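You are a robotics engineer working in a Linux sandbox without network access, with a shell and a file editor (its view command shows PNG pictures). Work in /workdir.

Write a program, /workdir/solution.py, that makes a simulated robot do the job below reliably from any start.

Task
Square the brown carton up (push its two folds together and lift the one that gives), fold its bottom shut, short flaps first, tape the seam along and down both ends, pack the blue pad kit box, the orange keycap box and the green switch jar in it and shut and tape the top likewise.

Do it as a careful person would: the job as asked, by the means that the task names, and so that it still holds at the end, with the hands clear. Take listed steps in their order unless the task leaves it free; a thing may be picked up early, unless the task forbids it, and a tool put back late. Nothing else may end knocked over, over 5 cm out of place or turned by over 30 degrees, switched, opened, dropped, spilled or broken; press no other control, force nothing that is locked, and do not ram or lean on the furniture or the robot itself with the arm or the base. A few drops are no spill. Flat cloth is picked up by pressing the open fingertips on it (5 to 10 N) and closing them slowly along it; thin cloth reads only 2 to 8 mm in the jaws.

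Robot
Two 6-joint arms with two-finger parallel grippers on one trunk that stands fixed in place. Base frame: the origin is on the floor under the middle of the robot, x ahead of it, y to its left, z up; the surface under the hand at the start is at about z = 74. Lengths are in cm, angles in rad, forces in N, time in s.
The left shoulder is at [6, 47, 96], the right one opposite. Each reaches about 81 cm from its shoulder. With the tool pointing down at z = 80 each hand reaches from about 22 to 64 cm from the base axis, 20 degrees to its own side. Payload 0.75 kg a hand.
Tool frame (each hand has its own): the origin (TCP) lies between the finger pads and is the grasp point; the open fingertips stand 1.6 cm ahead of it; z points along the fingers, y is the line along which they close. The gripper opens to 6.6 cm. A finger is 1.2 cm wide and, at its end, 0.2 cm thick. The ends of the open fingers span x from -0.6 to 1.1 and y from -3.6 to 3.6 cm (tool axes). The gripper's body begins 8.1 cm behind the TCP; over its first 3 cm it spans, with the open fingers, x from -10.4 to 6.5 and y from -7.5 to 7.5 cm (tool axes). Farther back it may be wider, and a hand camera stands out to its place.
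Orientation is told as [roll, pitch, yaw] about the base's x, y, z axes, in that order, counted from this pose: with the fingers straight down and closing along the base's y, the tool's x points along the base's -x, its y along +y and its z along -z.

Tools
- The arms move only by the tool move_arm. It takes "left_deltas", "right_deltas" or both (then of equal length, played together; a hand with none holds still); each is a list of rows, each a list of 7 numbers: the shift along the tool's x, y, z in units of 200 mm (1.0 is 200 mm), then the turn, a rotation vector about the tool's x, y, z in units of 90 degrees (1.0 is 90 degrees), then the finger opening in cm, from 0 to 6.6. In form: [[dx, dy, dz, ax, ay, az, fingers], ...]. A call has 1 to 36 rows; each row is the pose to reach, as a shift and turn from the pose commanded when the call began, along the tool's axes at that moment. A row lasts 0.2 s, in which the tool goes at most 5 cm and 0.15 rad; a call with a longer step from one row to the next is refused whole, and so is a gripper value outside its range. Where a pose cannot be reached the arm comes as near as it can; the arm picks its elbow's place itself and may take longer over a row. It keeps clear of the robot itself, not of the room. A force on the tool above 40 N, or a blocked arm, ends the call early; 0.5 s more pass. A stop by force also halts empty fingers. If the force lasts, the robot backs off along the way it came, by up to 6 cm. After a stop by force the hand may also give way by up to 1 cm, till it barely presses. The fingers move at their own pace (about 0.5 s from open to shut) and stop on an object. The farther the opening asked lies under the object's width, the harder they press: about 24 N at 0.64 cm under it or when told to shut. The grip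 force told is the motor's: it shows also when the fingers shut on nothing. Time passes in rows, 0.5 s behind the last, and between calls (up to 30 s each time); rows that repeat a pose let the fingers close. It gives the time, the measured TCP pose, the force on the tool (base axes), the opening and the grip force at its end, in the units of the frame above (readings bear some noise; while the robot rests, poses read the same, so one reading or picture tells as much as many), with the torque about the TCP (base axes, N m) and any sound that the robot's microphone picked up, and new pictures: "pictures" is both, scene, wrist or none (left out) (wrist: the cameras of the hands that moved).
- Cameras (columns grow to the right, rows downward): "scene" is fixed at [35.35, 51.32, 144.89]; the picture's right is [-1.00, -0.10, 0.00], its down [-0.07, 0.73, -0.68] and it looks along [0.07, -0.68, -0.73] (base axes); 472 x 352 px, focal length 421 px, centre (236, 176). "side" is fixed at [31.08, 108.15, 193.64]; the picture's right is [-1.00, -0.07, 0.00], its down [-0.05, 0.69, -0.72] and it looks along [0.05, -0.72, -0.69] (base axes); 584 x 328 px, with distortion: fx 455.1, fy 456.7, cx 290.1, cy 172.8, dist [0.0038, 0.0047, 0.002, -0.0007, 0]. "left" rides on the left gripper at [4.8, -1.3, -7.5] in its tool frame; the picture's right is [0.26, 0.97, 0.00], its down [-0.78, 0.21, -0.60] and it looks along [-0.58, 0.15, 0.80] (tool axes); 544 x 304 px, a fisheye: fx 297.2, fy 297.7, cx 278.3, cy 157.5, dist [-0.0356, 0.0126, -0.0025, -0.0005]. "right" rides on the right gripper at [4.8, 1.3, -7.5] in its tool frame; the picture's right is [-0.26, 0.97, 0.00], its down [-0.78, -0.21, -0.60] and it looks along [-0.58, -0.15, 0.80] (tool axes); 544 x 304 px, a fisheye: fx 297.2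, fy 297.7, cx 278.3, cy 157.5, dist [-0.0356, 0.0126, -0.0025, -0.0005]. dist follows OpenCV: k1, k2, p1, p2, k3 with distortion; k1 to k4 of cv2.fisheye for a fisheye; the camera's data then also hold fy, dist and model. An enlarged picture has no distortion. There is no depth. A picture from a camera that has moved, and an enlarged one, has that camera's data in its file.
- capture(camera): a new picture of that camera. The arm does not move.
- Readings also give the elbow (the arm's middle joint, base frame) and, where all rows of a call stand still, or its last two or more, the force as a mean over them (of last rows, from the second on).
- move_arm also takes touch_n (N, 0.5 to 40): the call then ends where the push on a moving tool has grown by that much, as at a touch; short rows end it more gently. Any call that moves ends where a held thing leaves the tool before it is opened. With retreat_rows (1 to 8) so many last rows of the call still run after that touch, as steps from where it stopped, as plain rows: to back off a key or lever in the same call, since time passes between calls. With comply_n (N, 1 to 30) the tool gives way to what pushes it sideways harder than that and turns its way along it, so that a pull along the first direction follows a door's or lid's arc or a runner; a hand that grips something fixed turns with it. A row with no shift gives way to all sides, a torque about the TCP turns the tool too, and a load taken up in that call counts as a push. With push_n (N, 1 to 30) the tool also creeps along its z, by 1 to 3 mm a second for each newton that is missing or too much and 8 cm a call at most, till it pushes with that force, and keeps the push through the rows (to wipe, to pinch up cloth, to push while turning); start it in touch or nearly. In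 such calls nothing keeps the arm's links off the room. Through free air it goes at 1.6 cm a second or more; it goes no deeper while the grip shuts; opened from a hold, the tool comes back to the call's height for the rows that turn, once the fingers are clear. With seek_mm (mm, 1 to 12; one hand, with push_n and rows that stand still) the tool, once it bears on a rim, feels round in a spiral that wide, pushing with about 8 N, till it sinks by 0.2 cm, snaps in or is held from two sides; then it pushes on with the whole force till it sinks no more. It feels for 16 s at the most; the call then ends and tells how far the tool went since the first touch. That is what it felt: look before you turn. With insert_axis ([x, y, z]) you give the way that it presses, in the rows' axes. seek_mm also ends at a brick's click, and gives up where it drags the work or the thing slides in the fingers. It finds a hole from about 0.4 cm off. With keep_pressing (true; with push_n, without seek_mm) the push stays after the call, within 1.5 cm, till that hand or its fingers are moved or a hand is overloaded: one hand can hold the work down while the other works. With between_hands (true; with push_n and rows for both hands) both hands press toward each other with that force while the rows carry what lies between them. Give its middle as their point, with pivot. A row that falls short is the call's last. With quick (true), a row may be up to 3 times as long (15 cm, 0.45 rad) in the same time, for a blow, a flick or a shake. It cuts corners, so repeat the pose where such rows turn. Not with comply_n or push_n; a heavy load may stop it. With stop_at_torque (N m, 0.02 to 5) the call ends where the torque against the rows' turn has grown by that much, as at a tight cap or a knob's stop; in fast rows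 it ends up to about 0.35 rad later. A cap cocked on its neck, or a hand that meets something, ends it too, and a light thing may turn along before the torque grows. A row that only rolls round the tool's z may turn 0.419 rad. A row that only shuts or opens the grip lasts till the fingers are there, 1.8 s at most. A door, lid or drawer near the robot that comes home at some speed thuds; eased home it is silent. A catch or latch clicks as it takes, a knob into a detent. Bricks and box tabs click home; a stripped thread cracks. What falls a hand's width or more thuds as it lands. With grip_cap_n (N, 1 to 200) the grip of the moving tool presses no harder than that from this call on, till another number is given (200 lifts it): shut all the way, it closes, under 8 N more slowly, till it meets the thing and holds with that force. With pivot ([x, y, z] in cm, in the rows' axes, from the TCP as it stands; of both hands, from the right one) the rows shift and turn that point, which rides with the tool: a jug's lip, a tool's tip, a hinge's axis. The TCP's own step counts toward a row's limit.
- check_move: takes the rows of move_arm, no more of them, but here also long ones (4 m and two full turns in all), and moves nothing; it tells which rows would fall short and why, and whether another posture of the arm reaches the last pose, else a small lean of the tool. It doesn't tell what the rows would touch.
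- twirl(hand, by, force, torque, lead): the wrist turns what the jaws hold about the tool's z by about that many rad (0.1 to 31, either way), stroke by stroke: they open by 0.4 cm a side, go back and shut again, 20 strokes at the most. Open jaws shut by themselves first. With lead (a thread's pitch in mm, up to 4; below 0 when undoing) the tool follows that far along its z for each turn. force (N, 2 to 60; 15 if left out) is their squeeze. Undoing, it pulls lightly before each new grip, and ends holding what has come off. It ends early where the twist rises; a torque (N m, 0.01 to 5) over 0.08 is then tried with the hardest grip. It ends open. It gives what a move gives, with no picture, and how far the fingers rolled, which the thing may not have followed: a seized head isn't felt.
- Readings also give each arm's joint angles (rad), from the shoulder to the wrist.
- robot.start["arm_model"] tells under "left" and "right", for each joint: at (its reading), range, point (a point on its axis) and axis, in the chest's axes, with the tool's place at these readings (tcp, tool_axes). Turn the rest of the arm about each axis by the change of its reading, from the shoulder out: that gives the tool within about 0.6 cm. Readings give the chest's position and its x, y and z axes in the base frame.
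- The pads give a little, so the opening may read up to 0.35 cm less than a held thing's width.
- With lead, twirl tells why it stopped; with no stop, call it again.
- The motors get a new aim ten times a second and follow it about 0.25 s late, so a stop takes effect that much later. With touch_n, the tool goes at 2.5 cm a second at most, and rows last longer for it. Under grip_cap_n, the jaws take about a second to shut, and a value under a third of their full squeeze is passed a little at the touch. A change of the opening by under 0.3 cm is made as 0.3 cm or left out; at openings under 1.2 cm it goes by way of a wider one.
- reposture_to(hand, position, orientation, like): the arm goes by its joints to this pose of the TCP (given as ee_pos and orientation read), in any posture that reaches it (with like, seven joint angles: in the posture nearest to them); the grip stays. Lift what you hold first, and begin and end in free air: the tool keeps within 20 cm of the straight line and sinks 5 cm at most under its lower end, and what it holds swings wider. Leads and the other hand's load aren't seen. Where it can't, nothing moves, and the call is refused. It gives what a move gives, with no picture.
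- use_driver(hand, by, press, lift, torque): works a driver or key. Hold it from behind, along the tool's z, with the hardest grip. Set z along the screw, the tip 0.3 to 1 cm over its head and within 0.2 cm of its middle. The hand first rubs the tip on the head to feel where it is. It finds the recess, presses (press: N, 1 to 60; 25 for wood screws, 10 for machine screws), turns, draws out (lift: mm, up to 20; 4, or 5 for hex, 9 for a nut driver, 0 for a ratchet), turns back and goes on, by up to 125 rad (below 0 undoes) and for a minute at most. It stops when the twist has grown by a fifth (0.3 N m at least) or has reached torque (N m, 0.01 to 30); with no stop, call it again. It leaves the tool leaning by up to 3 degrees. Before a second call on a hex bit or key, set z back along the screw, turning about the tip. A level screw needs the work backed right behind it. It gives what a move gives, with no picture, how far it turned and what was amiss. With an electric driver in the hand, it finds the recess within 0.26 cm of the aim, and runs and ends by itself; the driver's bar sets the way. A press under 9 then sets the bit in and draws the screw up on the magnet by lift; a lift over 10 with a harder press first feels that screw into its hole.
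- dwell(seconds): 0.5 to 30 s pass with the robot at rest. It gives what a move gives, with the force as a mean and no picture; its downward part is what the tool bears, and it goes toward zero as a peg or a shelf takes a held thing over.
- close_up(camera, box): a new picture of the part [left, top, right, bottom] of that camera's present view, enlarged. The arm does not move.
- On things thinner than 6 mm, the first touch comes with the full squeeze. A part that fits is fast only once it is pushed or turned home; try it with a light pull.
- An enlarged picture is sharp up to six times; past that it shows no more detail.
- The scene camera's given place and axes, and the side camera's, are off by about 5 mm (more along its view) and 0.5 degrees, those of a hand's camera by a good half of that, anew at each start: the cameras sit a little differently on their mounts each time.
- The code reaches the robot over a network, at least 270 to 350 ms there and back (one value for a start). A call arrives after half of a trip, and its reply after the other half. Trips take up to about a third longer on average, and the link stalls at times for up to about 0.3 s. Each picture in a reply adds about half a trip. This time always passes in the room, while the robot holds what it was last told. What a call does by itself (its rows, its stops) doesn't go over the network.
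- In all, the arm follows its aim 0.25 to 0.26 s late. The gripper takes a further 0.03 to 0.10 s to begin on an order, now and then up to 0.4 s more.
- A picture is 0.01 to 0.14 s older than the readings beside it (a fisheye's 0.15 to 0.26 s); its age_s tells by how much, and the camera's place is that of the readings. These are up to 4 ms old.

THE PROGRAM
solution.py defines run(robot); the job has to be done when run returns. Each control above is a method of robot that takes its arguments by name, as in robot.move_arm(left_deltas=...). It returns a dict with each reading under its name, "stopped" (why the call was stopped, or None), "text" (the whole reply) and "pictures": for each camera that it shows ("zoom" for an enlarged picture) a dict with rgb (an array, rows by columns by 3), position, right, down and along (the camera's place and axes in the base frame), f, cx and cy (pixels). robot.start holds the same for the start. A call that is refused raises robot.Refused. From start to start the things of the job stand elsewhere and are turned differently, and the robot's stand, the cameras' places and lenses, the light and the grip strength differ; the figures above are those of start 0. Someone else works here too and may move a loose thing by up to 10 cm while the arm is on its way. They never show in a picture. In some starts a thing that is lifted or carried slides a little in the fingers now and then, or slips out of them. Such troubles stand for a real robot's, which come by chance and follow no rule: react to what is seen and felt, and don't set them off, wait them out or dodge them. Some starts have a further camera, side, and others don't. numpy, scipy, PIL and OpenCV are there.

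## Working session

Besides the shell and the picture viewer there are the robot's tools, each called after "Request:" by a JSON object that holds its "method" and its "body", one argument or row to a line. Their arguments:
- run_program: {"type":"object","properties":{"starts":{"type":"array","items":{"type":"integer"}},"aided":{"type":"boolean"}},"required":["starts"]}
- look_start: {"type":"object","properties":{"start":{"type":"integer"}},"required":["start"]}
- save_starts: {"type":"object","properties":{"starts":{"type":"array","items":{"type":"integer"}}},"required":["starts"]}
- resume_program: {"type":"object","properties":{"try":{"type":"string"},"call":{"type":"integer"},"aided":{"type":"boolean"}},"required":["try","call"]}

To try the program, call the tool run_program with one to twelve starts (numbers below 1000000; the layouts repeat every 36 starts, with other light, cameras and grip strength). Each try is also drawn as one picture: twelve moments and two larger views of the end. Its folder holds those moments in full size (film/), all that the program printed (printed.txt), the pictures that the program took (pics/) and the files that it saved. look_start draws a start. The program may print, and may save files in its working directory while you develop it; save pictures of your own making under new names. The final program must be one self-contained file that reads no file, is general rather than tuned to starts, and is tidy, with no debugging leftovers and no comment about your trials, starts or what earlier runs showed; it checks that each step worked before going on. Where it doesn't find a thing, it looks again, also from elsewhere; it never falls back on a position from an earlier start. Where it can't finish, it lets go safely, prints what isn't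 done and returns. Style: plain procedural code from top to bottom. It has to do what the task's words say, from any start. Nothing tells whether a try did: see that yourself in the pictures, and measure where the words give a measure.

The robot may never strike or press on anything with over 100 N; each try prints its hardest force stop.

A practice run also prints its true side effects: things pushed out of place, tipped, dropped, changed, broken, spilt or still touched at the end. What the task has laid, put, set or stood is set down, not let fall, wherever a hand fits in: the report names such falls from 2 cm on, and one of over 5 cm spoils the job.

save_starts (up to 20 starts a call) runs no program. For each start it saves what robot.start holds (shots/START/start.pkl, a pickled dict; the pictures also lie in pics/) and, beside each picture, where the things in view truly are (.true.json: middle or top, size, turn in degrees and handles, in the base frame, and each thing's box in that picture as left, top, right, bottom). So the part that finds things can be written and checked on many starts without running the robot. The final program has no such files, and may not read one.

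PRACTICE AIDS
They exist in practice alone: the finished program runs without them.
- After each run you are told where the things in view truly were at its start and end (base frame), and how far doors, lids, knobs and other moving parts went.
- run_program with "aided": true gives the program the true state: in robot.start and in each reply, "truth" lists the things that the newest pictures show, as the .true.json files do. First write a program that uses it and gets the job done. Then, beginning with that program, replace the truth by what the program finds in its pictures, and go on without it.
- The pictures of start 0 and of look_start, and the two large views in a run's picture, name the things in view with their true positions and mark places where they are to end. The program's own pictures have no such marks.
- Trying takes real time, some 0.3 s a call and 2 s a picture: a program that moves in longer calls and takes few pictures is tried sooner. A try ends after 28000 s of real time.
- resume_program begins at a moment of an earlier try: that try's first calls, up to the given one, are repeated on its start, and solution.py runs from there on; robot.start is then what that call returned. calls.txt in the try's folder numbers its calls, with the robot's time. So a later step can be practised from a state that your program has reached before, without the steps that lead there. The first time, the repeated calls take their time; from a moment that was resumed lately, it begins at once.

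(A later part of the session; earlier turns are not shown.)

```bash
cd /workdir && cat src/d_main.py src/a_motion.py; cat dg.sh lg.sh
```

```text
# ---------------------------------------------------------------- the job

def job():
    c, u = survey()
    goal = squaring_place(*S['home'])
    rest('right')
    clear_room(work_room(c, u, goal), outline(c, u, -11, 26, -13, 13))
    mark('cleared')  #dev
    c, f = tape_end('bottom', *shut_end('bottom', *erect(c, u, goal)))
    c, f, top, _ = stand_ready('top', *turn_over(c, f))
    mark('flipped')  #dev
    spread_longs(c, f, top)
    mark('spread')  #dev
    c, f, flaps = pack(c, f, top)
    tape_end('top', *shut_end('top', c, f, top, flaps))


def let_go():
    """Puts the tape gun back, sets down whatever else a hand still holds, and takes both hands clear."""
    try:
        if 'gun' in S and holding_gun():
            return_gun()
    except Failed as trouble:
        S['flaws'].append(str(trouble))
    for h in HANDS:
        if S['grip'][h] == 0 and opening(h) > 0.2:
            bear_down([h], 0.5, 30)
            fingers(OPEN, [h], grip_cap_n=200)
    rest(*HANDS)


def run(robot):
    robot = start(robot)  #dev
    #final begin(robot)
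    try:
        job()
    except Exception as trouble:
        import traceback; isinstance(trouble, Failed) or log('CRASH', traceback.format_exc()[-900:])  #dev
        S['flaws'].append(f'{trouble}, and the steps after that are not done')
    let_go()
    log('END', S['flaws'])  #dev
    print('Not done: ' + '; '.join(S['flaws']) if S['flaws'] else 'The carton is packed, shut and taped.')
import cv2
import numpy as np
from scipy.optimize import least_squares
from scipy.spatial import ConvexHull
from scipy.spatial.transform import Rotation as Rot

TABLE = 74.0
OPEN = 6.6
HANDS = ('left', 'right')
SIDE = {'left': 1, 'right': -1}
UP = np.array([0.0, 0.0, 1.0])
DOWN_AXES = np.diag([-1.0, 1.0, -1.0])
LAG = np.array([0.0045, 0.007, 0.008, 0.003, 0.002, 0.002])
LOW = np.array([-3.05, -1.815, 0.035, -3.05, 0.0, -3.05])
HIGH = np.array([3.05, 1.22, 3.1, 3.05, 2.2, 3.05])
REACH = 58.5
HAND_HULL = np.array([(x, y, z) for x in (-6, -11.3) for y in (-2.2, 2.2) for z in (-9.5, -13.8)]
                     + [(x, y, z) for x in (-2, 2) for y in (-7.5, 7.5) for z in (-8.1, -11.3)]
                     + [(6.3, y, z) for y in (-2, 2) for z in (-7.3, -9.4)] + [(0, 0, 1.6)])
LENGTH, WIDTH, WALL, FLAP, BOARD, LID = 22.0, 15.0, 10.1, 7.7, 0.35, 1.0
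ITEMS = {'blue pad kit box': (13.0, 5.4, 3.8), 'orange keycap box': (12.0, 4.8, 2.6), 'green switch jar': (5.0, 5.0, 4.5)}
GUN_GRIP, GUN_ROLL, GUN_ROLLER = np.array([(-5.3, -1.75, 0), (3.55, 0.9, 0), (14.1, -5.0, 0)])
S = {}


class Failed(Exception):
    """A step that could not be done."""


def need(ok, what):
    if not ok:
        raise Failed(what)


# ---------------------------------------------------------------- geometry

def vec(*a):
    return np.array(a, float)


def unit(v):
    v = np.asarray(v, float)
    return v / np.linalg.norm(v)


def at(p, z):
    return vec(p[0], p[1], z)


def sin(deg):
    return np.sin(np.radians(deg))


def cos(deg):
    return np.cos(np.radians(deg))


def tan(deg):
    return np.tan(np.radians(deg))


def way(deg):
    return vec(cos(deg), sin(deg), 0)


def heading(v):
    return np.degrees(np.arctan2(v[1], v[0]))


def wrap(deg, period=360):
    return (deg + period / 2) % period - period / 2


def turn(axis, deg):
    return Rot.from_rotvec(unit(axis) * np.radians(deg)).as_matrix()


def axes(z, x):
    z = unit(z)
    y = unit(np.cross(z, x))
    return np.column_stack([np.cross(y, z), y, z])


def tip(p, r, g=None, y=0.0):
    """The way point that puts the fingers' end, y across from their middle, at p."""
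    return p - r @ vec(0.4, y, 1.6), r, g


def blend(a, b, t):
    return a[0] + t * (b[0] - a[0]), a[1] @ Rot.from_rotvec(t * Rot.from_matrix(a[1].T @ b[1]).as_rotvec()).as_matrix()


def gap(a, b):
    return np.linalg.norm(a[0] - b[0]), Rot.from_matrix(a[1].T @ b[1]).magnitude()


# ---------------------------------------------------------------- arms

def shoulder(hand):
    return vec(6, 47 * SIDE[hand], 96)


def forward(hand, q):
    """The tool's pose at these angles of waist, shoulder, elbow, forearm, wrist and tool."""
    base = Rot.from_euler('Z', -SIDE[hand] * q[0])
    fore = base * Rot.from_euler('Y', q[1] + q[2] - np.pi / 2)
    m = (fore * Rot.from_euler('XYX', [-SIDE[hand] * q[3], q[4], -SIDE[hand] * q[5]])).as_matrix()
    upper = (base * Rot.from_euler('Y', q[1] + 0.196)).apply(vec(0, 0, 30.58))
    return shoulder(hand) + upper + fore.apply(vec(30, 0, 0)) + 20 * m[:, 0], np.column_stack([-m[:, 2], m[:, 1], m[:, 0]])


def stretch(hand, p, r):
    return np.linalg.norm(p - 20 * r[:, 2] - shoulder(hand))


def joints(hand, p, r):
    w = p - 20 * r[:, 2] - shoulder(hand)
    az = np.arctan2(w[1], w[0])
    a, b = 30.58, 30.0
    d = min(np.linalg.norm(w), a + b - 1e-3)
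    lean = np.pi / 2 - np.arcsin(unit(w)[2]) - np.arccos((a * a + d * d - b * b) / (2 * a * d))
    bend = np.pi - np.arccos((a * a + b * b - d * d) / (2 * a * b))
    fore = Rot.from_euler('ZY', [az, lean + bend - np.pi / 2]).as_matrix()
    q = Rot.from_matrix(fore.T @ np.column_stack([r[:, 2], r[:, 1], -r[:, 0]])).as_euler('XYX')
    return vec(-SIDE[hand] * az, lean - 0.196, bend + 0.196, -SIDE[hand] * q[0], q[1], -SIDE[hand] * q[2])


def reachable(hand, p, r, margin=0.1):
    q, hull = joints(hand, p, r), p + HAND_HULL @ r.T
    off_platform = np.all((hull[:, 0] > 21) | (hull[:, 2] > 85))
    return bool(stretch(hand, p, r) <= REACH and off_platform and np.all((q > LOW + margin) & (q < HIGH - margin)))


def within_reach(hand, p, r):
    """The pose, leant toward the arm's shoulder as far as it has to be."""
    axis = np.cross(UP, shoulder(hand) - p)
    return next((p, turn(axis, lean) @ r) for lean in range(0, 41, 2) if stretch(hand, p, turn(axis, lean) @ r) < REACH or lean == 40)


def pose(hand):
    return reading(S['reply'], hand)


def reading(reply, hand):
    return vec(*reply[hand + '_ee_pos']), Rot.from_euler('xyz', reply[hand + '_orientation']).as_matrix() @ DOWN_AXES


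def opening(hand):
    return S['reply'][hand + '_opening']


def lead(hand, p, r):
    """The command that brings the soft arm to this pose: each joint is led by the lag of its friction."""
    q = joints(hand, p, r)
    S['sense'][hand] = np.clip(S['sense'][hand] + (q - joints(hand, *S['aim'][hand])) / 0.003, -1, 1)
    S['aim'][hand] = (p, r)
    a, b = forward(hand, q), forward(hand, q + LAG * S['sense'][hand] + S['bias'][hand])
    S['cmd'][hand] = (p + b[0] - a[0], b[1] @ a[1].T @ r)
    return S['cmd'][hand]


def move(left=None, right=None, step=3.0, spin=0.11, **options):
    """Plays way points (position, axes, opening; None keeps a value) in step; tells why it stopped, if it did."""
    paths = {h: p if isinstance(p, list) else [p] for h, p in zip(HANDS, (left, right)) if p is not None}
    rows = {h: [] for h in paths}
    last = {h: (*S['aim'][h], S['grip'][h]) for h in paths}
    for i in range(max(map(len, paths.values()))):
        goal = {}
        for h, path in paths.items():
            point = (*path[min(i, len(path) - 1)], None)
            goal[h] = tuple(last[h][k] if point[k] is None else point[k] for k in range(3))
        gaps = np.max([gap(last[h], goal[h]) for h in paths], axis=0)
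        n = int(max(1, np.ceil(gaps[0] / step - 1e-6), np.ceil(gaps[1] / spin - 1e-6)))
        for h in paths:
            rows[h] += [(*blend(last[h], goal[h], k / n), goal[h][2]) for k in range(1, n + 1)]
        last = goal
    for i in range(0, max(map(len, rows.values())), 36):
        deltas = {h + '_deltas': [] for h in paths}
        for h in paths:
            p0, r0 = S['cmd'][h]
            for p, r, S['grip'][h] in rows[h][i:i + 36]:
                before, goal = S['cmd'][h], lead(h, p, r)
                p, r = S['cmd'][h] = blend(before, goal, 1 / max(1, *(gap(before, goal) / vec(4.8, 0.146))))
                row = np.r_[r0.T @ (p - p0) / 20, Rot.from_matrix(r0.T @ r).as_rotvec() / (np.pi / 2), S['grip'][h]]
                deltas[h + '_deltas'].append(row.tolist())
        reply = S['reply'] = S['robot'].move_arm(**deltas, **options)
        S['rips'] += reply['text'].count(' rip')
        if reply['stopped'] or 'out of reach' in reply['text']:
            for h in paths:
                S['aim'][h], S['sense'][h] = pose(h), np.zeros(6)
                lead(h, *pose(h))
            return reply['stopped'] or 'out of reach'
    return None


def shifted(hand, by, g=None):
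    p, r = S['aim'][hand]
    return p + by, r, g


def fingers(g, hands, **options):
    move(**{h: [(None, None, g)] * 2 for h in hands}, **options)


def wait(seconds):
    while seconds > 0:
        S['reply'] = S['robot'].dwell(seconds=float(np.clip(seconds, 0.5, 30)))
        seconds -= 30


def swing(hand, p, r, g=None):
    """A path through free air on which the joints turn evenly."""
    a, b = joints(hand, *S['aim'][hand]), joints(hand, p, r)
    return [(*forward(hand, a + t * (b - a)), g) for t in np.linspace(0, 1, 7)[1:]]


def travel(**goals):
    """Goes through free air, and goes on where only the arm's reach has held it back."""
    for _ in range(3):
        stopped = move(**{h: swing(h, *goal) for h, goal in goals.items()}, step=3.8)
        if stopped != 'out of reach' or all(gap(pose(h), goal)[0] < 2 for h, goal in goals.items()):
            break
    return stopped


def reposture(hand, p, r):
    """Goes by the joints; afterwards the commanded pose is known exactly."""
    S['aim'][hand], S['sense'][hand] = (p, r), np.zeros(6)
    p, r = lead(hand, p, r)
    try:
        S['reply'] = S['robot'].reposture_to(hand=hand, position=p.tolist(), like=np.insert(joints(hand, p, r), 2, 0).tolist(),
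                                             orientation=Rot.from_matrix(r @ DOWN_AXES).as_euler('xyz').tolist())
    except S['robot'].Refused:
        S['aim'][hand] = pose(hand)
        lead(hand, *pose(hand))


def settle(hands=HANDS):
    """In free air: trims each arm's sag until it rests where it is aimed."""
    for _ in range(3):
        off = [h for h in hands if gap(pose(h), S['aim'][h])[0] > 0.15]
        if not off:
            return
        for h in off:
            miss = np.clip(joints(h, *S['aim'][h]) - joints(h, *pose(h)), -0.015, 0.015) * vec(1, 1, 1, 0, 1, 0)
            back = miss * S['sense'][h] < 0
            S['bias'][h] = np.clip(S['bias'][h] + np.where(back, 0.5, 0.9) * miss, -0.04, 0.04)
            S['sense'][h] = np.where(back & (abs(miss) > 0.002), np.sign(miss), S['sense'][h])
        move(**{h: (None, None) for h in off})


def held_up(hand):
    """How far the hand is kept above its aim."""
    return pose(hand)[0][2] - S['aim'][hand][0][2]


def bear_down(hands, press, most=3.5):
    """Lowers the hands in small steps until they no longer follow and are kept up by press; tells whether they are."""
    lag = dict.fromkeys(hands, 0.5)
    for _ in range(int(most / 0.25)):
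        before = {h: pose(h)[0][2] for h in hands if held_up(h) - lag[h] < press}
        if not before or move(**{h: shifted(h, -0.25 * UP) for h in before}):
            return True
        lag.update({h: held_up(h) for h in before if before[h] - pose(h)[0][2] > 0.13})
    return False


def go_clear(**goals):
    """Lifts the hands above everything on the table and takes them, open, to these poses."""
    low = {h: within_reach(h, at(S['aim'][h][0], 104), S['aim'][h][1]) for h in goals if S['aim'][h][0][2] < 103}
    if low:
        move(**low)
    travel(**{h: (*goal, OPEN) for h, goal in goals.items()})
    for h in goals:
        reposture(h, *goals[h])


def rest(*hands):
    go_clear(**{h: (vec(27, 30 * SIDE[h] - 3, 108), axes(-UP, way(150 * SIDE[h]))) for h in hands})


def look_pose(hand, eye, target):
    """The pose that has the hand's camera at eye, with the target between its open fingers."""
    place, lens = S['mount'][hand]
    r = axes(target - eye, -UP) @ axes(lens[:, 2] - 0.14 * lens[:, 1], vec(1, 0, 0)).T
    return eye - r @ place, r


def begin(robot):
    S.update(robot=robot, reply=robot.start, cmd={}, aim={}, grip={}, sense={}, mount={}, white={}, items={}, flaws=[], rips=0)
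    S['bias'] = dict.fromkeys(HANDS, vec(0, -0.002, -0.006, 0, 0, 0))
    S['error'] = dict.fromkeys(HANDS + ('scene',), np.zeros(6))
    S['doubt'] = dict.fromkeys(HANDS, vec(2.5, 2.5, 2.5, 0.4, 0.4, 0.4)) | {'scene': np.full(6, 0.3)}
    for h in HANDS:
        (p, r), picture = pose(h), robot.start['pictures'][h]
        S['mount'][h] = (r.T @ (picture['position'] - p), r.T @ np.column_stack([picture[k] for k in ('right', 'down', 'along')]))
    for h in HANDS:
        S['grip'][h] = float(np.clip(opening(h), 0, OPEN))
        reposture(h, pose(h)[0], DOWN_AXES)
#!/bin/bash
# digest: marks and placings
cd /workdir; for d in runs/$1*; do echo "## ${d: -3}"; grep -E "marks|^== (flipped|longs|standing|packed|cleared)|gun off|STOPPED|thud|END|CRASH" $d/log.txt | sed -E 's/ +/ /g; s/\[ /[/g' | awk '/marks/{split($0,a,"|"); n=split(a[2],b," "); m=999; for(i=1;i<=n;i++) if(b[i]<m){m=b[i];k=i}; printf "M%s| %d@%d |%s\n",a[1],m,k,a[3]; next} /STOPPED/{printf "STOP%s(%s) ", $2, substr($0,length($0)-75,0) ($0~/left the tool/?"left":$0~/force/?"force":"?"); next} /thud/{printf "THUD%s ",$2; next} {printf "%s; ", $0}' | sed -E 's/ marks//; s/call [0-9]+ //g; s/== //g; s/ gun off home /g/; s/\.([] ])/\1/g'; echo; done
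#!/bin/bash
# usage: lg.sh RUN [from-pattern] [grep -v pattern]
cd /workdir; for d in runs/$1*; do echo "#### $d"; sed -n "/${2:-.}/,\$p" $d/log.txt | grep -vE "${3:-^aside|took|^flat}" | sed -E "s/(ba|fr|le|ri)[BT]=-?[01] //g; s/np.float[0-9]*//g; s/array//g; s/ +/ /g; s/\[ /[/g; s/-0\. /0 /g; s/\.([] ])/\1/g" | cut -c1-150; done
```

```bash
cd /workdir && ./dg.sh 083
```

```text
## 165
cleared t=183; STOP300(force) standing t=894; longs t=1074; g[0.7 -2.2] -7; M 21 22 21 21 | 13@24 | 0 0 0 0
g[0.4 -1.9] -7; M 20 19 20 20 | 46@18 | 44 36 37 32
flipped t=1767; packed t=1866; packed t=1930; packed t=1991; longs t=2167; g[0.3 -1.6] -9; M 21 22 22 23 | 13@24 | 0 0 0 6
g[0.3 -1.4] -8; M 22 21 21 22 | 44@19 | 18 17 19 19
END []; 
## 169
cleared t=156; standing t=384; longs t=469; g[-0.1 -0.6] 1; M 22 23 25 24 | 1@24 | 0 0 0 0
g[0.4 -0.5] 0; M 22 22 22 23 | 42@17 | 85 85 84 86
flipped t=1130; packed t=1227; packed t=1286; packed t=1343; longs t=1451; g[-0.7 -0.2] 1; M 23 24 25 29 | 8@24 | 1 0 0 13
g[-0.2 0 ] 0; M 24 25 27 24 | 49@16 | 57 49 39 30
END []; 
## 170
cleared t=147; standing t=414; longs t=597; g[-0.1 -1.2] -7; M 22 23 23 22 | 20@24 | 0 0 0 0
g[0.1 -1.2] -7; M 21 23 21 20 | 57@18 | 36 36 31 28
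flipped t=1277; packed t=1376; packed t=1438; packed t=1494; longs t=1602; g[-0.2 -1.1] -7; M 19 1 3 21 | 16@24 | 0 0 0 10
g[-0.2 -1.2] -8; M 22 22 22 23 | 14@24 | 0 0 0 7
g[-0 -1.2] -8; M 21 21 23 21 | 48@20 | 17 22 22 29
END []; 
## 171
cleared t=168; standing t=393; longs t=473; g[0.3 -0 ] 1; M 21 22 23 22 | 1@24 | 0 0 0 0
g[0.6 0.7] -2; M 21 22 23 23 | 44@18 | 83 81 76 75
flipped t=1104; packed t=1195; packed t=1252; packed t=1307; longs t=1410; g[0 0.2] 2; M 26 25 27 27 | 18@24 | 0 0 2 0
g[1 0] 1; M 23 25 26 25 | 36@20 | 51 39 35 16
END []; 
## 172
cleared t=77; standing t=308; longs t=394; g[-0.9 1.4] 12; M 21 22 22 22 | 3@24 | 0 0 0 0
g[-0.2 1.8] 13; M 23 24 22 23 | 37@19 | 77 77 77 77
flipped t=1260; packed t=1360; packed t=1432; packed t=1490; longs t=1596; g[-0.2 1.5] 13; M 24 23 23 25 | 14@24 | 0 0 0 13
g[-0.5 1.3] 11; M 22 23 24 23 | 38@19 | 44 40 39 35
END []; 
## 173
cleared t=111; standing t=336; longs t=487; g[0.1 0.6] 6;  gun off home [-0.3 1.1] 3; M 25 27 26 26 | 1@24 | 0 0 0 0
g[-0 0.9] 5; M 26 25 25 27 | 61@17 | 74 69 64 60
flipped t=1248; packed t=1348; packed t=1408; packed t=1461; longs t=1561; g[0.1 0.7] 5; M 27 28 27 27 | 14@24 | 0 0 0 11
g[-0.1 0.9] 3; M 27 26 27 27 | 48@19 | 19 25 25 27
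END []; 
## 174
cleared t=157; standing t=389; longs t=476; g[0.2 -1.3] -3; M 23 25 25 23 | 5@24 | 0 0 0 0
g[-0.5 -1 ] -3; M 22 23 22 23 | 31@18 | 85 89 85 85
flipped t=1213; packed t=1311; packed t=1370; packed t=1431; longs t=1535; g[0.2 -1.4] -4; M 24 27 25 26 | 0@23 | 1 0 0 10
g[0.3 -0.9] -3; M 23 23 25 25 | 28@18 | 58 51 38 32
END []; 
## 175
cleared t=180; standing t=452; longs t=538; g[0.1 -0.4] -4; M 22 24 25 25 | 3@24 | 0 0 0 0
g[0.4 -0.5] -5; M 23 25 25 25 | 40@19 | 79 72 67 67
flipped t=1168; packed t=1265; packed t=1329; packed t=1388; longs t=1494; g[0.6 -0.5] -5; M 25 25 26 26 | 0@23 | 0 0 0 13
g[0.3 -0.3] -4; M 23 24 23 23 | 46@19 | 22 26 31 34
END []; 
## 176
cleared t=121; standing t=403; longs t=580; g[0.2 -0.5] -1;  gun off home [-0 -0.9] 0; M 28 26 24 24 | 5@24 | 0 0 0 0
g[0.3 -0.7] -2; M 25 26 25 24 | 51@19 | 57 52 47 41
END ['the carton does not stand as it should, and the steps after that are not done']; 
## 177
cleared t=168; standing t=456; longs t=636; g[-0 0.6] 2; M 22 24 25 24 | 46@19 | 0 0 0 0
g[0.9 0.7] 3; M 22 23 25 25 | 47@19 | 62 55 53 52
flipped t=1257; packed t=1357; packed t=1417; packed t=1479; longs t=1654; g[1 0.2] 3; M 29 28 28 31 | 8@24 | 0 0 1 6
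STOP1240(?) THUD1477 STOP1477(left) END ['the tape gun is not found, and the steps after that are not done']; 
## 178
cleared t=169; standing t=410; longs t=572; g[0.1 -0.7] -5; M 25 27 26 27 | 12@24 | 0 0 0 0
g[-0 -0.7] -5; M 25 25 26 25 | 51@17 | 79 78 82 81
STOP758(?) flipped t=1201; packed t=1300; packed t=1363; packed t=1423; longs t=1610; g[0 -0.7] -6; M 27 28 28 27 | 16@24 | 0 0 0 3
g[-0 -0.6] -5; M 25 27 27 26 | 46@18 | 68 60 52 47
END []; 
## 179
STOP44(force) cleared t=269; STOP322(left) standing t=552; longs t=704; g[-0.1 -0.4] -2; M 22 23 23 22 | 21@24 | 0 0 0 0
g[-0.3 -0.4] -2; M 23 24 23 22 | 49@16 | 75 72 74 73
flipped t=1399; packed t=1543; packed t=1607; packed t=1670; longs t=1817; g[-0.1 -0.1] -1; M 24 24 24 25 | 13@24 | 3 6 4 14
g[-0.1 -0.4] -2; M 22 24 24 25 | 43@17 | 26 21 22 20
END []; 
```

```bash
cd /workdir && ./lg.sh 083_start176 | tail -40; ./lg.sh 083_start177 | tail -45
```

```text
== hover call 816 t=1209
 TEXT 818 heard: rip
 TEXT 819 heard: rip, rip
 wall e=[2.5 -1.1 -0.5] F=[18 8 -0] roller [12.6 0.1 -6.2 1.3 10.5] box [0.5 -0.4 -0.2]
 TEXT 822 heard: rip, rip
 rips 8.7 0.8 1 2 2
 TEXT 823 heard: rip, rip
 on e=[0.4 -0.2 1.9] F=[8 6 10] roller [8.5 0.8 0.9 -0.2 8.8] box [0.4 -0.4 -0.2]
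 #49 front [8.4 0.6 0.5 -1.3 10.4] share 0.47 err [-0.2 -0.2 -0.4 -1 1 ]
 TEXT 831 heard: rip, rip
 along e=[0.5 -0.2 2 ] F=[7 5 10] roller [3.1 0 1 -0.9 9.5] box [0.4 -0.4 -0.2]
 TEXT 835 heard: rip, rip, rip
 along e=[0.3 -0.1 2 ] F=[3 3 8] roller [-8.9 -0.5 1 -0.1 8.3] box [0.4 -0.2 -0.2]
== taped call 838 t=1256
 TEXT 839 heard: snap
 #50 gun (([40.9, -44 ]), -12) err [0.2 -0.5] 1
 gun off home [0.3 -0.7] -2
 #51 standing [34.7 -6.4 -13.3 88.6 90 90 90 90 ] share 0.73
 err [-0.6 -0.4 0 -3.1 0 -1.4 -0.3 -0.4] w [0 0 -1]
 marks 25 26 25 24 | 80 84 82 82 81 81 80 79 78 76 75 73 72 69 67 64 60 56 51 65 80 79 78 78 | 57 52 47 41
closed: t=1310 c=[35.3 -6 86.6] az=-13 w=[0 0 -1] baB=90 frB=90 leB=90 leW=88 riB=91 
missing []
== closed call 876 t=1310
placed? [-0.3 -0.4] 1
 squeeze l p=[38.1 2.4 84.5] err=[1.1 0.8 0 ] F=[-6 12 6] o=3.97 g=0.1
 squeeze r p=[33.4 -15.1 84.2] err=[0.3 -0.6 -0.1] F=[-6 -11 5] o=3.94 g=0.0
squeeze: t=1329 c=[35.9 -6 86.6] az=-15 w=[0 0 -1] baB=90 frB=90 leB=90 leW=88 riB=91 
 turned l p=[38.1 6 85.8] err=[1.3 0.6 0.1] F=[3 5 3] o=3.99 g=0.0
 turned r p=[33.8 -11.4 85.5] err=[0.3 -0.6 -0.4] F=[-4 -9 6] o=3.98 g=0.6
turned: t=1342 c=[31.9 -1.3 86.3] az=146 w=[1 -0.2 0.1] baB=90 frB=90 leB=90 leW=88 riB=90 
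 down l p=[38.1 6.2 81.1] err=[1.3 0.8 -0.1] F=[-4 11 6] o=3.99 g=0.1
 down r p=[34 -11.3 83.6] err=[0.5 -0.5 0.2] F=[-3 -10 8] o=3.91 g=0.0
down: t=1363 c=[32.3 -1.3 85.4] az=72 w=[1 -0.2 0 ] baB=90 frB=90 leB=90 leW=88 riB=90 
 #53 standing [35 -1.8 -12.5 84.4 3.8 -0.5 -44.9 -29.5] share 0.31
 err [3.1 -0.4 -84 -7.3 3.6 -0.5 -44.8 -30 ] w [1 -0.2 0 ]
 #54 standing [37.4 -2.6 -11.4 91.3 3.9 -33.1 5.1 -46.9] share 0.41
 err [5.5 -1.2 -82.9 -0.4 3.6 -33.1 5.2 -47.4] w [1 -0.2 0 ]
 #55 standing [36.2 0.5 77.5 92.4 -39.3 -0.4 -14.7 -8.5] share 0.32
 err [4.3 1.9 6 0.7 -39.6 -0.4 -14.6 -9 ] w [1 -0.2 0 ]
END ['the carton does not stand as it should, and the steps after that are not done']
 err [-0.9 -0.1 -0.1 -2.5 0 0 -0.3 -0.3] w [0 0 1]
placed? [1.3 1.4] -42
 press l p=[36.6 8.2 86.2] err=[0.1 -0.1 1.1] F=[-1 0 14] o=0.0 g=23.9
 press r p=[36.7 -10.7 85.8] err=[0.3 -0.1 0.8] F=[-2 -1 16] o=0.0 g=25.9
 dragged l p=[31.1 5 86.2] err=[1.9 0.4 1.2] F=[1 10 9] o=0.0 g=23.7
 dragged r p=[41.2 -9.3 85.8] err=[0.1 0.4 0.8] F=[-10 -9 9] o=0.0 g=25.7
 #80 standing [35.4 -2.3 -21.9 89.5 90 90 90 90 ] share 0.94
 err [-0.9 -0.5 0.3 -1.8 0 0 -0.3 -0.3] w [0 0 1]
placed? [0.4 0.2] -8
 press l p=[30.8 5.4 86.3] err=[0.2 -0.1 0.7] F=[0 0 14] o=0.0 g=22.9
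 press r p=[40.3 -10.3 85.8] err=[-0.2 -0.1 1.3] F=[-4 -7 12] o=0.0 g=26.5
 dragged l p=[30.7 5 86.3] err=[1.4 0.6 0.7] F=[-3 15 9] o=0.0 g=22.9
 dragged r p=[41.1 -9.7 85.8] err=[0 0 1.3] F=[-10 -10 8] o=0.0 g=26.1
 #81 standing [35.2 -2.4 -16.9 89.2 90 90 90 90 ] share 0.95
 err [-0.8 -0.1 -0.1 -2.2 0 0 -0.3 -0.3] w [0 0 1]
placed? [0.2 0.1] -3
== ready call 1384 t=2080
 #82 gun (([43.7, -57.7]), -4) err [-0.1 1.5] 0
 #83 gun (([43.9, -58.8]), -5) err [0.1 0.4] -1
 #84 gun (([44.1, -59.1]), -5) err [0.3 0.1] -1
 gun up r p=[38.8 -60.6 86.2] err=[-0.4 -0.2 -0.7] F=[1 -1 -9] o=2.17 g=32.5
 #85 side 0.88 [14.6 -0.9 1.8 0.7 19.8] share 0.74 err [0.2 -0.4 -0.2 1.5 1.7]
 hold l p=[28.9 -0.3 86.3] err=[0.1 -0.2 1.3] F=[-1 2 14] o=3.95 g=0.0
 #86 front [14.4 0.3 1.4 -2.8 16.9] share 0.59 err [0.2 0 0.1 -1.6 1.1]
 #87 front [14.5 0 1.5 -0.9 16.8] share 0.67 err [-0.2 0.1 0.1 -2.7 0 ]
 hover e=[-0.1 0 0 ] F=[-12 -12 -10] roller [14.4 -0.1 1.5 2.6 16.2] box [1 0.2 0.6]
== hover call 1452 t=2179
 TEXT 1454 heard: rip
 TEXT 1455 heard: rip, snap, rip
 wall e=[2.4 -0.9 0.1] F=[8 1 1] roller [12.4 0 -6.3 2.2 10.5] box [1 0.2 0.6]
 TEXT 1458 heard: snap, rip, rip
 rips 8.7 0.8 1 2 2
 TEXT 1459 heard: rip, rip
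 on e=[0.6 0.1 2.2] F=[8 6 10] roller [9.1 1.2 0.8 -0.5 11 ] box [1 0.2 0.6]
 #88 front [9.6 2.5 1.7 -5.6 12.3] share 0.48 err [0.7 1.4 0.9 -5.2 1.9]
 TEXT 1467 heard: rip, rip
 along e=[0.7 0.2 2.1] F=[8 6 10] roller [3.2 -0.6 0.8 1 10.2] box [1 0.2 0.6]
 TEXT 1471 heard: rip, rip, rip
 along e=[0.6 0.3 2 ] F=[4 3 6] roller [-8.9 0.1 0.8 0 9.1] box [1 0.2 0.6]
== taped call 1474 t=2227
 TEXT 1475 heard: rip, snap
 TEXT 1477 heard: thud
 TEXT 1477 stopped in row 11 (right hand): the held thing left the tool; the commanded pose is now the measured one
 STOPPED 1477 stopped in row 11 (right hand): the held thing left the tool; the commanded pose is now the measured one
END ['the tape gun is not found, and the steps after that are not done']
```

```bash
cd /workdir && ls runs/083_start176/data | tail -8; ls runs/083_start177/data | tail -8; sed -n 876,937p runs/083_start176/calls.txt | cut -c1-110 | head -50; cat src/devhead.py
```

```text
48_sight_front.pkl
49_sight_front.pkl
50_find_gun.pkl
51_find_standing.pkl
52_untaped.pkl
53_find_standing.pkl
54_find_standing.pkl
55_find_standing.pkl
86_sight_front.pkl
87_sight_front.pkl
88_sight_front.pkl
89_find_gun.pkl
90_find_gun.pkl
91_find_gun.pkl
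92_find_gun.pkl
93_find_gun.pkl
876 1315.9 s close_up
877 1322.3 s move_arm
878 1324.3 s move_arm
879 1325.5 s move_arm
880 1326.5 s move_arm
881 1329.0 s move_arm
882 1329.3 s capture
883 1329.9 s capture
884 1338.2 s move_arm
885 1342.3 s move_arm
886 1342.7 s capture
887 1343.2 s capture
888 1344.3 s move_arm
889 1345.4 s move_arm
890 1346.5 s move_arm
891 1347.7 s move_arm
892 1348.7 s move_arm
893 1349.8 s move_arm
894 1350.9 s move_arm
895 1351.9 s move_arm
896 1353.0 s move_arm
897 1354.0 s move_arm
898 1355.1 s move_arm
899 1356.2 s move_arm
900 1357.2 s move_arm
901 1358.3 s move_arm
902 1359.4 s move_arm
903 1360.6 s move_arm
904 1361.6 s move_arm
905 1362.7 s move_arm
906 1363.0 s capture
907 1363.5 s capture
908 1366.6 s move_arm
909 1367.9 s move_arm
910 1376.1 s move_arm
911 1378.3 s move_arm
912 1379.4 s reposture_to
913 1380.5 s reposture_to
914 1380.9 s capture
915 1381.4 s capture
916 1382.0 s capture
917 1382.5 s capture
918 1383.0 s capture
919 1387.9 s move_arm
920 1389.0 s reposture_to
921 1390.1 s reposture_to
922 1390.5 s capture
923 1391.1 s capture
924 1391.6 s capture
925 1392.2 s capture
import os, glob, pickle
from PIL import Image
np.set_printoptions(precision=1, suppress=True, linewidth=200)
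DEV = {'n': 0, 'log': None, 'cam': {}, 'warn': set()}
def log(*a):
    if DEV['log'] is None: DEV['log'] = open('log.txt', 'w')
    print(*a, file=DEV['log'], flush=True)
def save(pic, name):
    DEV['n'] += 1
    Image.fromarray(pic['rgb']).save(f"s{DEV['n']:02d}_{str(name).replace(' ','_')}.png")
def zoom(name, p, half=25, cam='side'):
    rb = S['robot']
    if not S.get('side', 1): cam = 'scene'
    if cam not in DEV['cam']: DEV['cam'][cam] = rb.capture(camera=cam)['pictures'][cam]
    c = DEV['cam'][cam]; d = np.asarray(p, float) - c['position']; z = d @ c['along']
    u = np.array([c['cx'] + c['f'] * (d @ c['right']) / z, c['cy'] + c['f'] * (d @ c['down']) / z]); H, W = c['rgb'].shape[:2]
    h = min(half * c['f'] / z, H / 2); w = h * W / H
    u[0] = np.clip(u[0], w, W - w); u[1] = np.clip(u[1], h, H - h)
    save(rb.close_up(camera=cam, box=[int(u[0] - w), int(u[1] - h), int(u[0] + w), int(u[1] + h)])['pictures']['zoom'], name)
def shot(name, cam):
    r = S['robot'].capture(camera=cam); save(r['pictures'][cam], name); return r
def st(name='', hands=HANDS):
    r = S['reply']
    for h in hands:
        p, R = pose(h)
        log(f"  {name} {h[0]} p={p} err={p - S['aim'][h][0]} F={np.round(r[h + '_ft_force'])} o={r[h + '_opening']} g={r[h + '_grasp_force']}")
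class Spy:
    def __init__(s, rb): s.rb = rb; s.start = rb.start; s.Refused = rb.Refused; s.n = 0
    def __getattr__(s, name):
        f = getattr(s.rb, name)
        def g(**k):
            s.n += 1
            r = f(**k)
            for l in (r.get('text') or '').split('\n'):
                if 'out of reach' in l or 'heard' in l or 'left the' in l: log('  TEXT', s.n, l[:160])
            if r.get('stopped'): log('  STOPPED', s.n, r['stopped'][:110])
            return r
        return g
def mark(name):
    os.makedirs('state', exist_ok=True)
    pickle.dump({k: v for k, v in S.items() if k != 'robot'} | {'reply': {a: b for a, b in S['reply'].items() if a != 'pictures'}}, open(f"state/{S['robot'].n}.pkl", 'wb'))
    log(f"== {name} call {S['robot'].n} t={S['reply']['clock']:.0f}")
def start(robot, run=None, call=0):
    rb = Spy(robot)
    if run is None: begin(rb); S['side'] = 'side' in rb.start['pictures']; S['T'] = {}
    else:
        S.update(pickle.load(open(glob.glob(f'/workdir/runs/{run}*/state/{call}.pkl')[0], 'rb'))); S['robot'] = rb; rb.n = call
    S.setdefault('rips', 0)
    S['aided'] = 'truth' in rb.start
    return rb
HULL = np.array([(x, y, z) for x in (-6, -11.3) for y in (-2.2, 2.2) for z in (-9.5, -13.8)] + [(x, y, z) for x in (-2, 2) for y in (-7.5, 7.5) for z in (-8.1, -11.3)]
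    + [(6.3, y, z) for y in (-2, 2) for z in (-7.3, -9.4)] + [(0, 0, 1.6)] + [(x, y, z) for x in (-2.3, 2.3) for y in (-2.3, 2.3) for z in (-15, -22)])
def platform(h, p, r):
    P = p + HULL @ r.T
    return np.maximum(P[:, 0] - 19.9, P[:, 2] - 84).min()
_lead = lead
def lead(h, p, r):
    q, d = joints(h, p, r), stretch(h, p, r)
    bad = [i for i in range(6) if q[i] < LOW[i] + .05 or q[i] > HIGH[i] - .05] + (['far'] if d > 59.3 else [])
    bad += ['body'] if platform(h, p, r) < -1.5 else []
    key = (h, tuple(bad), S['robot'].n)
    if bad and key not in DEV['warn']: DEV['warn'].add(key); log('  LIMIT', S['robot'].n, h, bad, p, np.round(q, 2).tolist(), round(d, 1))
    return _lead(h, p, r)

def resume(robot):
    """Finds the saved state that belongs to this moment; gives the robot and the mark's name."""
    n = os.getcwd().split('start')[-1]
    for d in sorted(glob.glob(f'/workdir/runs/*_start{n}'), reverse=True):
        if d == os.getcwd() or not os.path.exists(d + '/log.txt'): continue
        for l in open(d + '/log.txt'):
            if l.startswith('== ') and abs(float(l.split('t=')[1]) - robot.start['clock']) < 7:
                w = l.split(); rb = start(robot, d.split('/')[-1], int(w[3])); log('resumed', d[-12:], l.strip()); return rb, w[1]
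```

View /workdir/runs/083_start177/film.png

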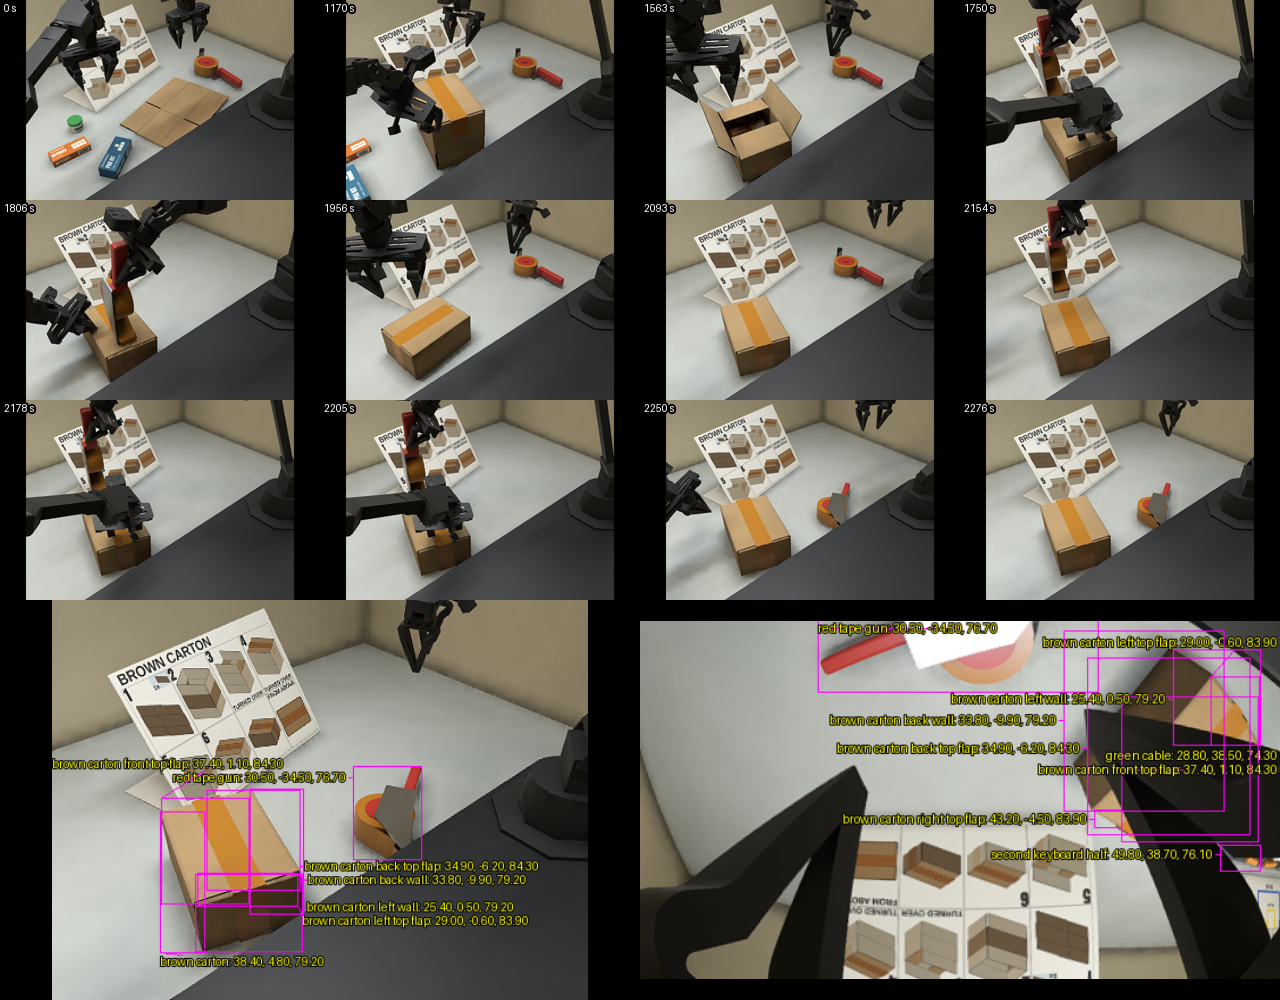

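```bash
cd /workdir && for f in $(ls runs/0[6-8]*/log.txt); do awk -v f=$f '/^==/{m=$2} /gun up|took|pinch/{k=$1" "$2} /STOPPED.*left the tool/{print f, "call",$2, $7,"after",m,"/",k}' $f; done | sed 's/runs\///; s/\/log.txt//'; ls -d runs/0[6-8]* | wc -l; ls -d runs/0[78]* | cut -c6-8 | uniq -c | tr '\n' ' '
```

```text
064_start127 call 66 (left after  / took blue
064_start127 call 391 (right after squared / took blue
065_start104 call 274 (right after tube / took orange
066_start111 call 111 (left after  / took green
066_start111 call 260 (right after tube / took green
066_start115 call 535 (right after taped / gun up
069_start120 call 1203 (right after taped / gun up
074_start144 call 371 (left after shorts / pinch r
074_start145 call 366 (right after tube / took gree
074_start145 call 409 (right after tube / took gree
074_start145 call 451 (right after tube / took gree
074_start145 call 490 (right after tube / took gree
074_start145 call 529 (right after tube / took gree
074_start145 call 572 (right after tube / took gree
074_start146 call 480 (right after taped / gun up
074_start147 call 244 (right after tube / took gree
074_start147 call 285 (right after tube / took gree
074_start147 call 1983 (right after closed / gun up
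074_start149 call 1351 (left after packed / took oran
074_start150 call 412 (right after taped / gun up
074_start150 call 675 (left after packed / took gree
074_start153 call 277 (right after longs / pinch r
074_start153 call 303 (right after longs / gun up
075_start150 call 429 (right after  / 
082_start161 call 196 (right after tube / took oran
082_start161 call 436 (left after hover / gun up
082_start161 call 954 (left after spread / took blue
082_start169 call 586 (right after ready / gun up
083_start177 call 1477 (right after taped / gun up
083_start179 call 322 (right after tube / took blue
88
      1 070       1 071       1 072       1 073      12 074       1 075       1 076       1 077       1 078       1 079       1 080       1 081      12 082      12 083 
```

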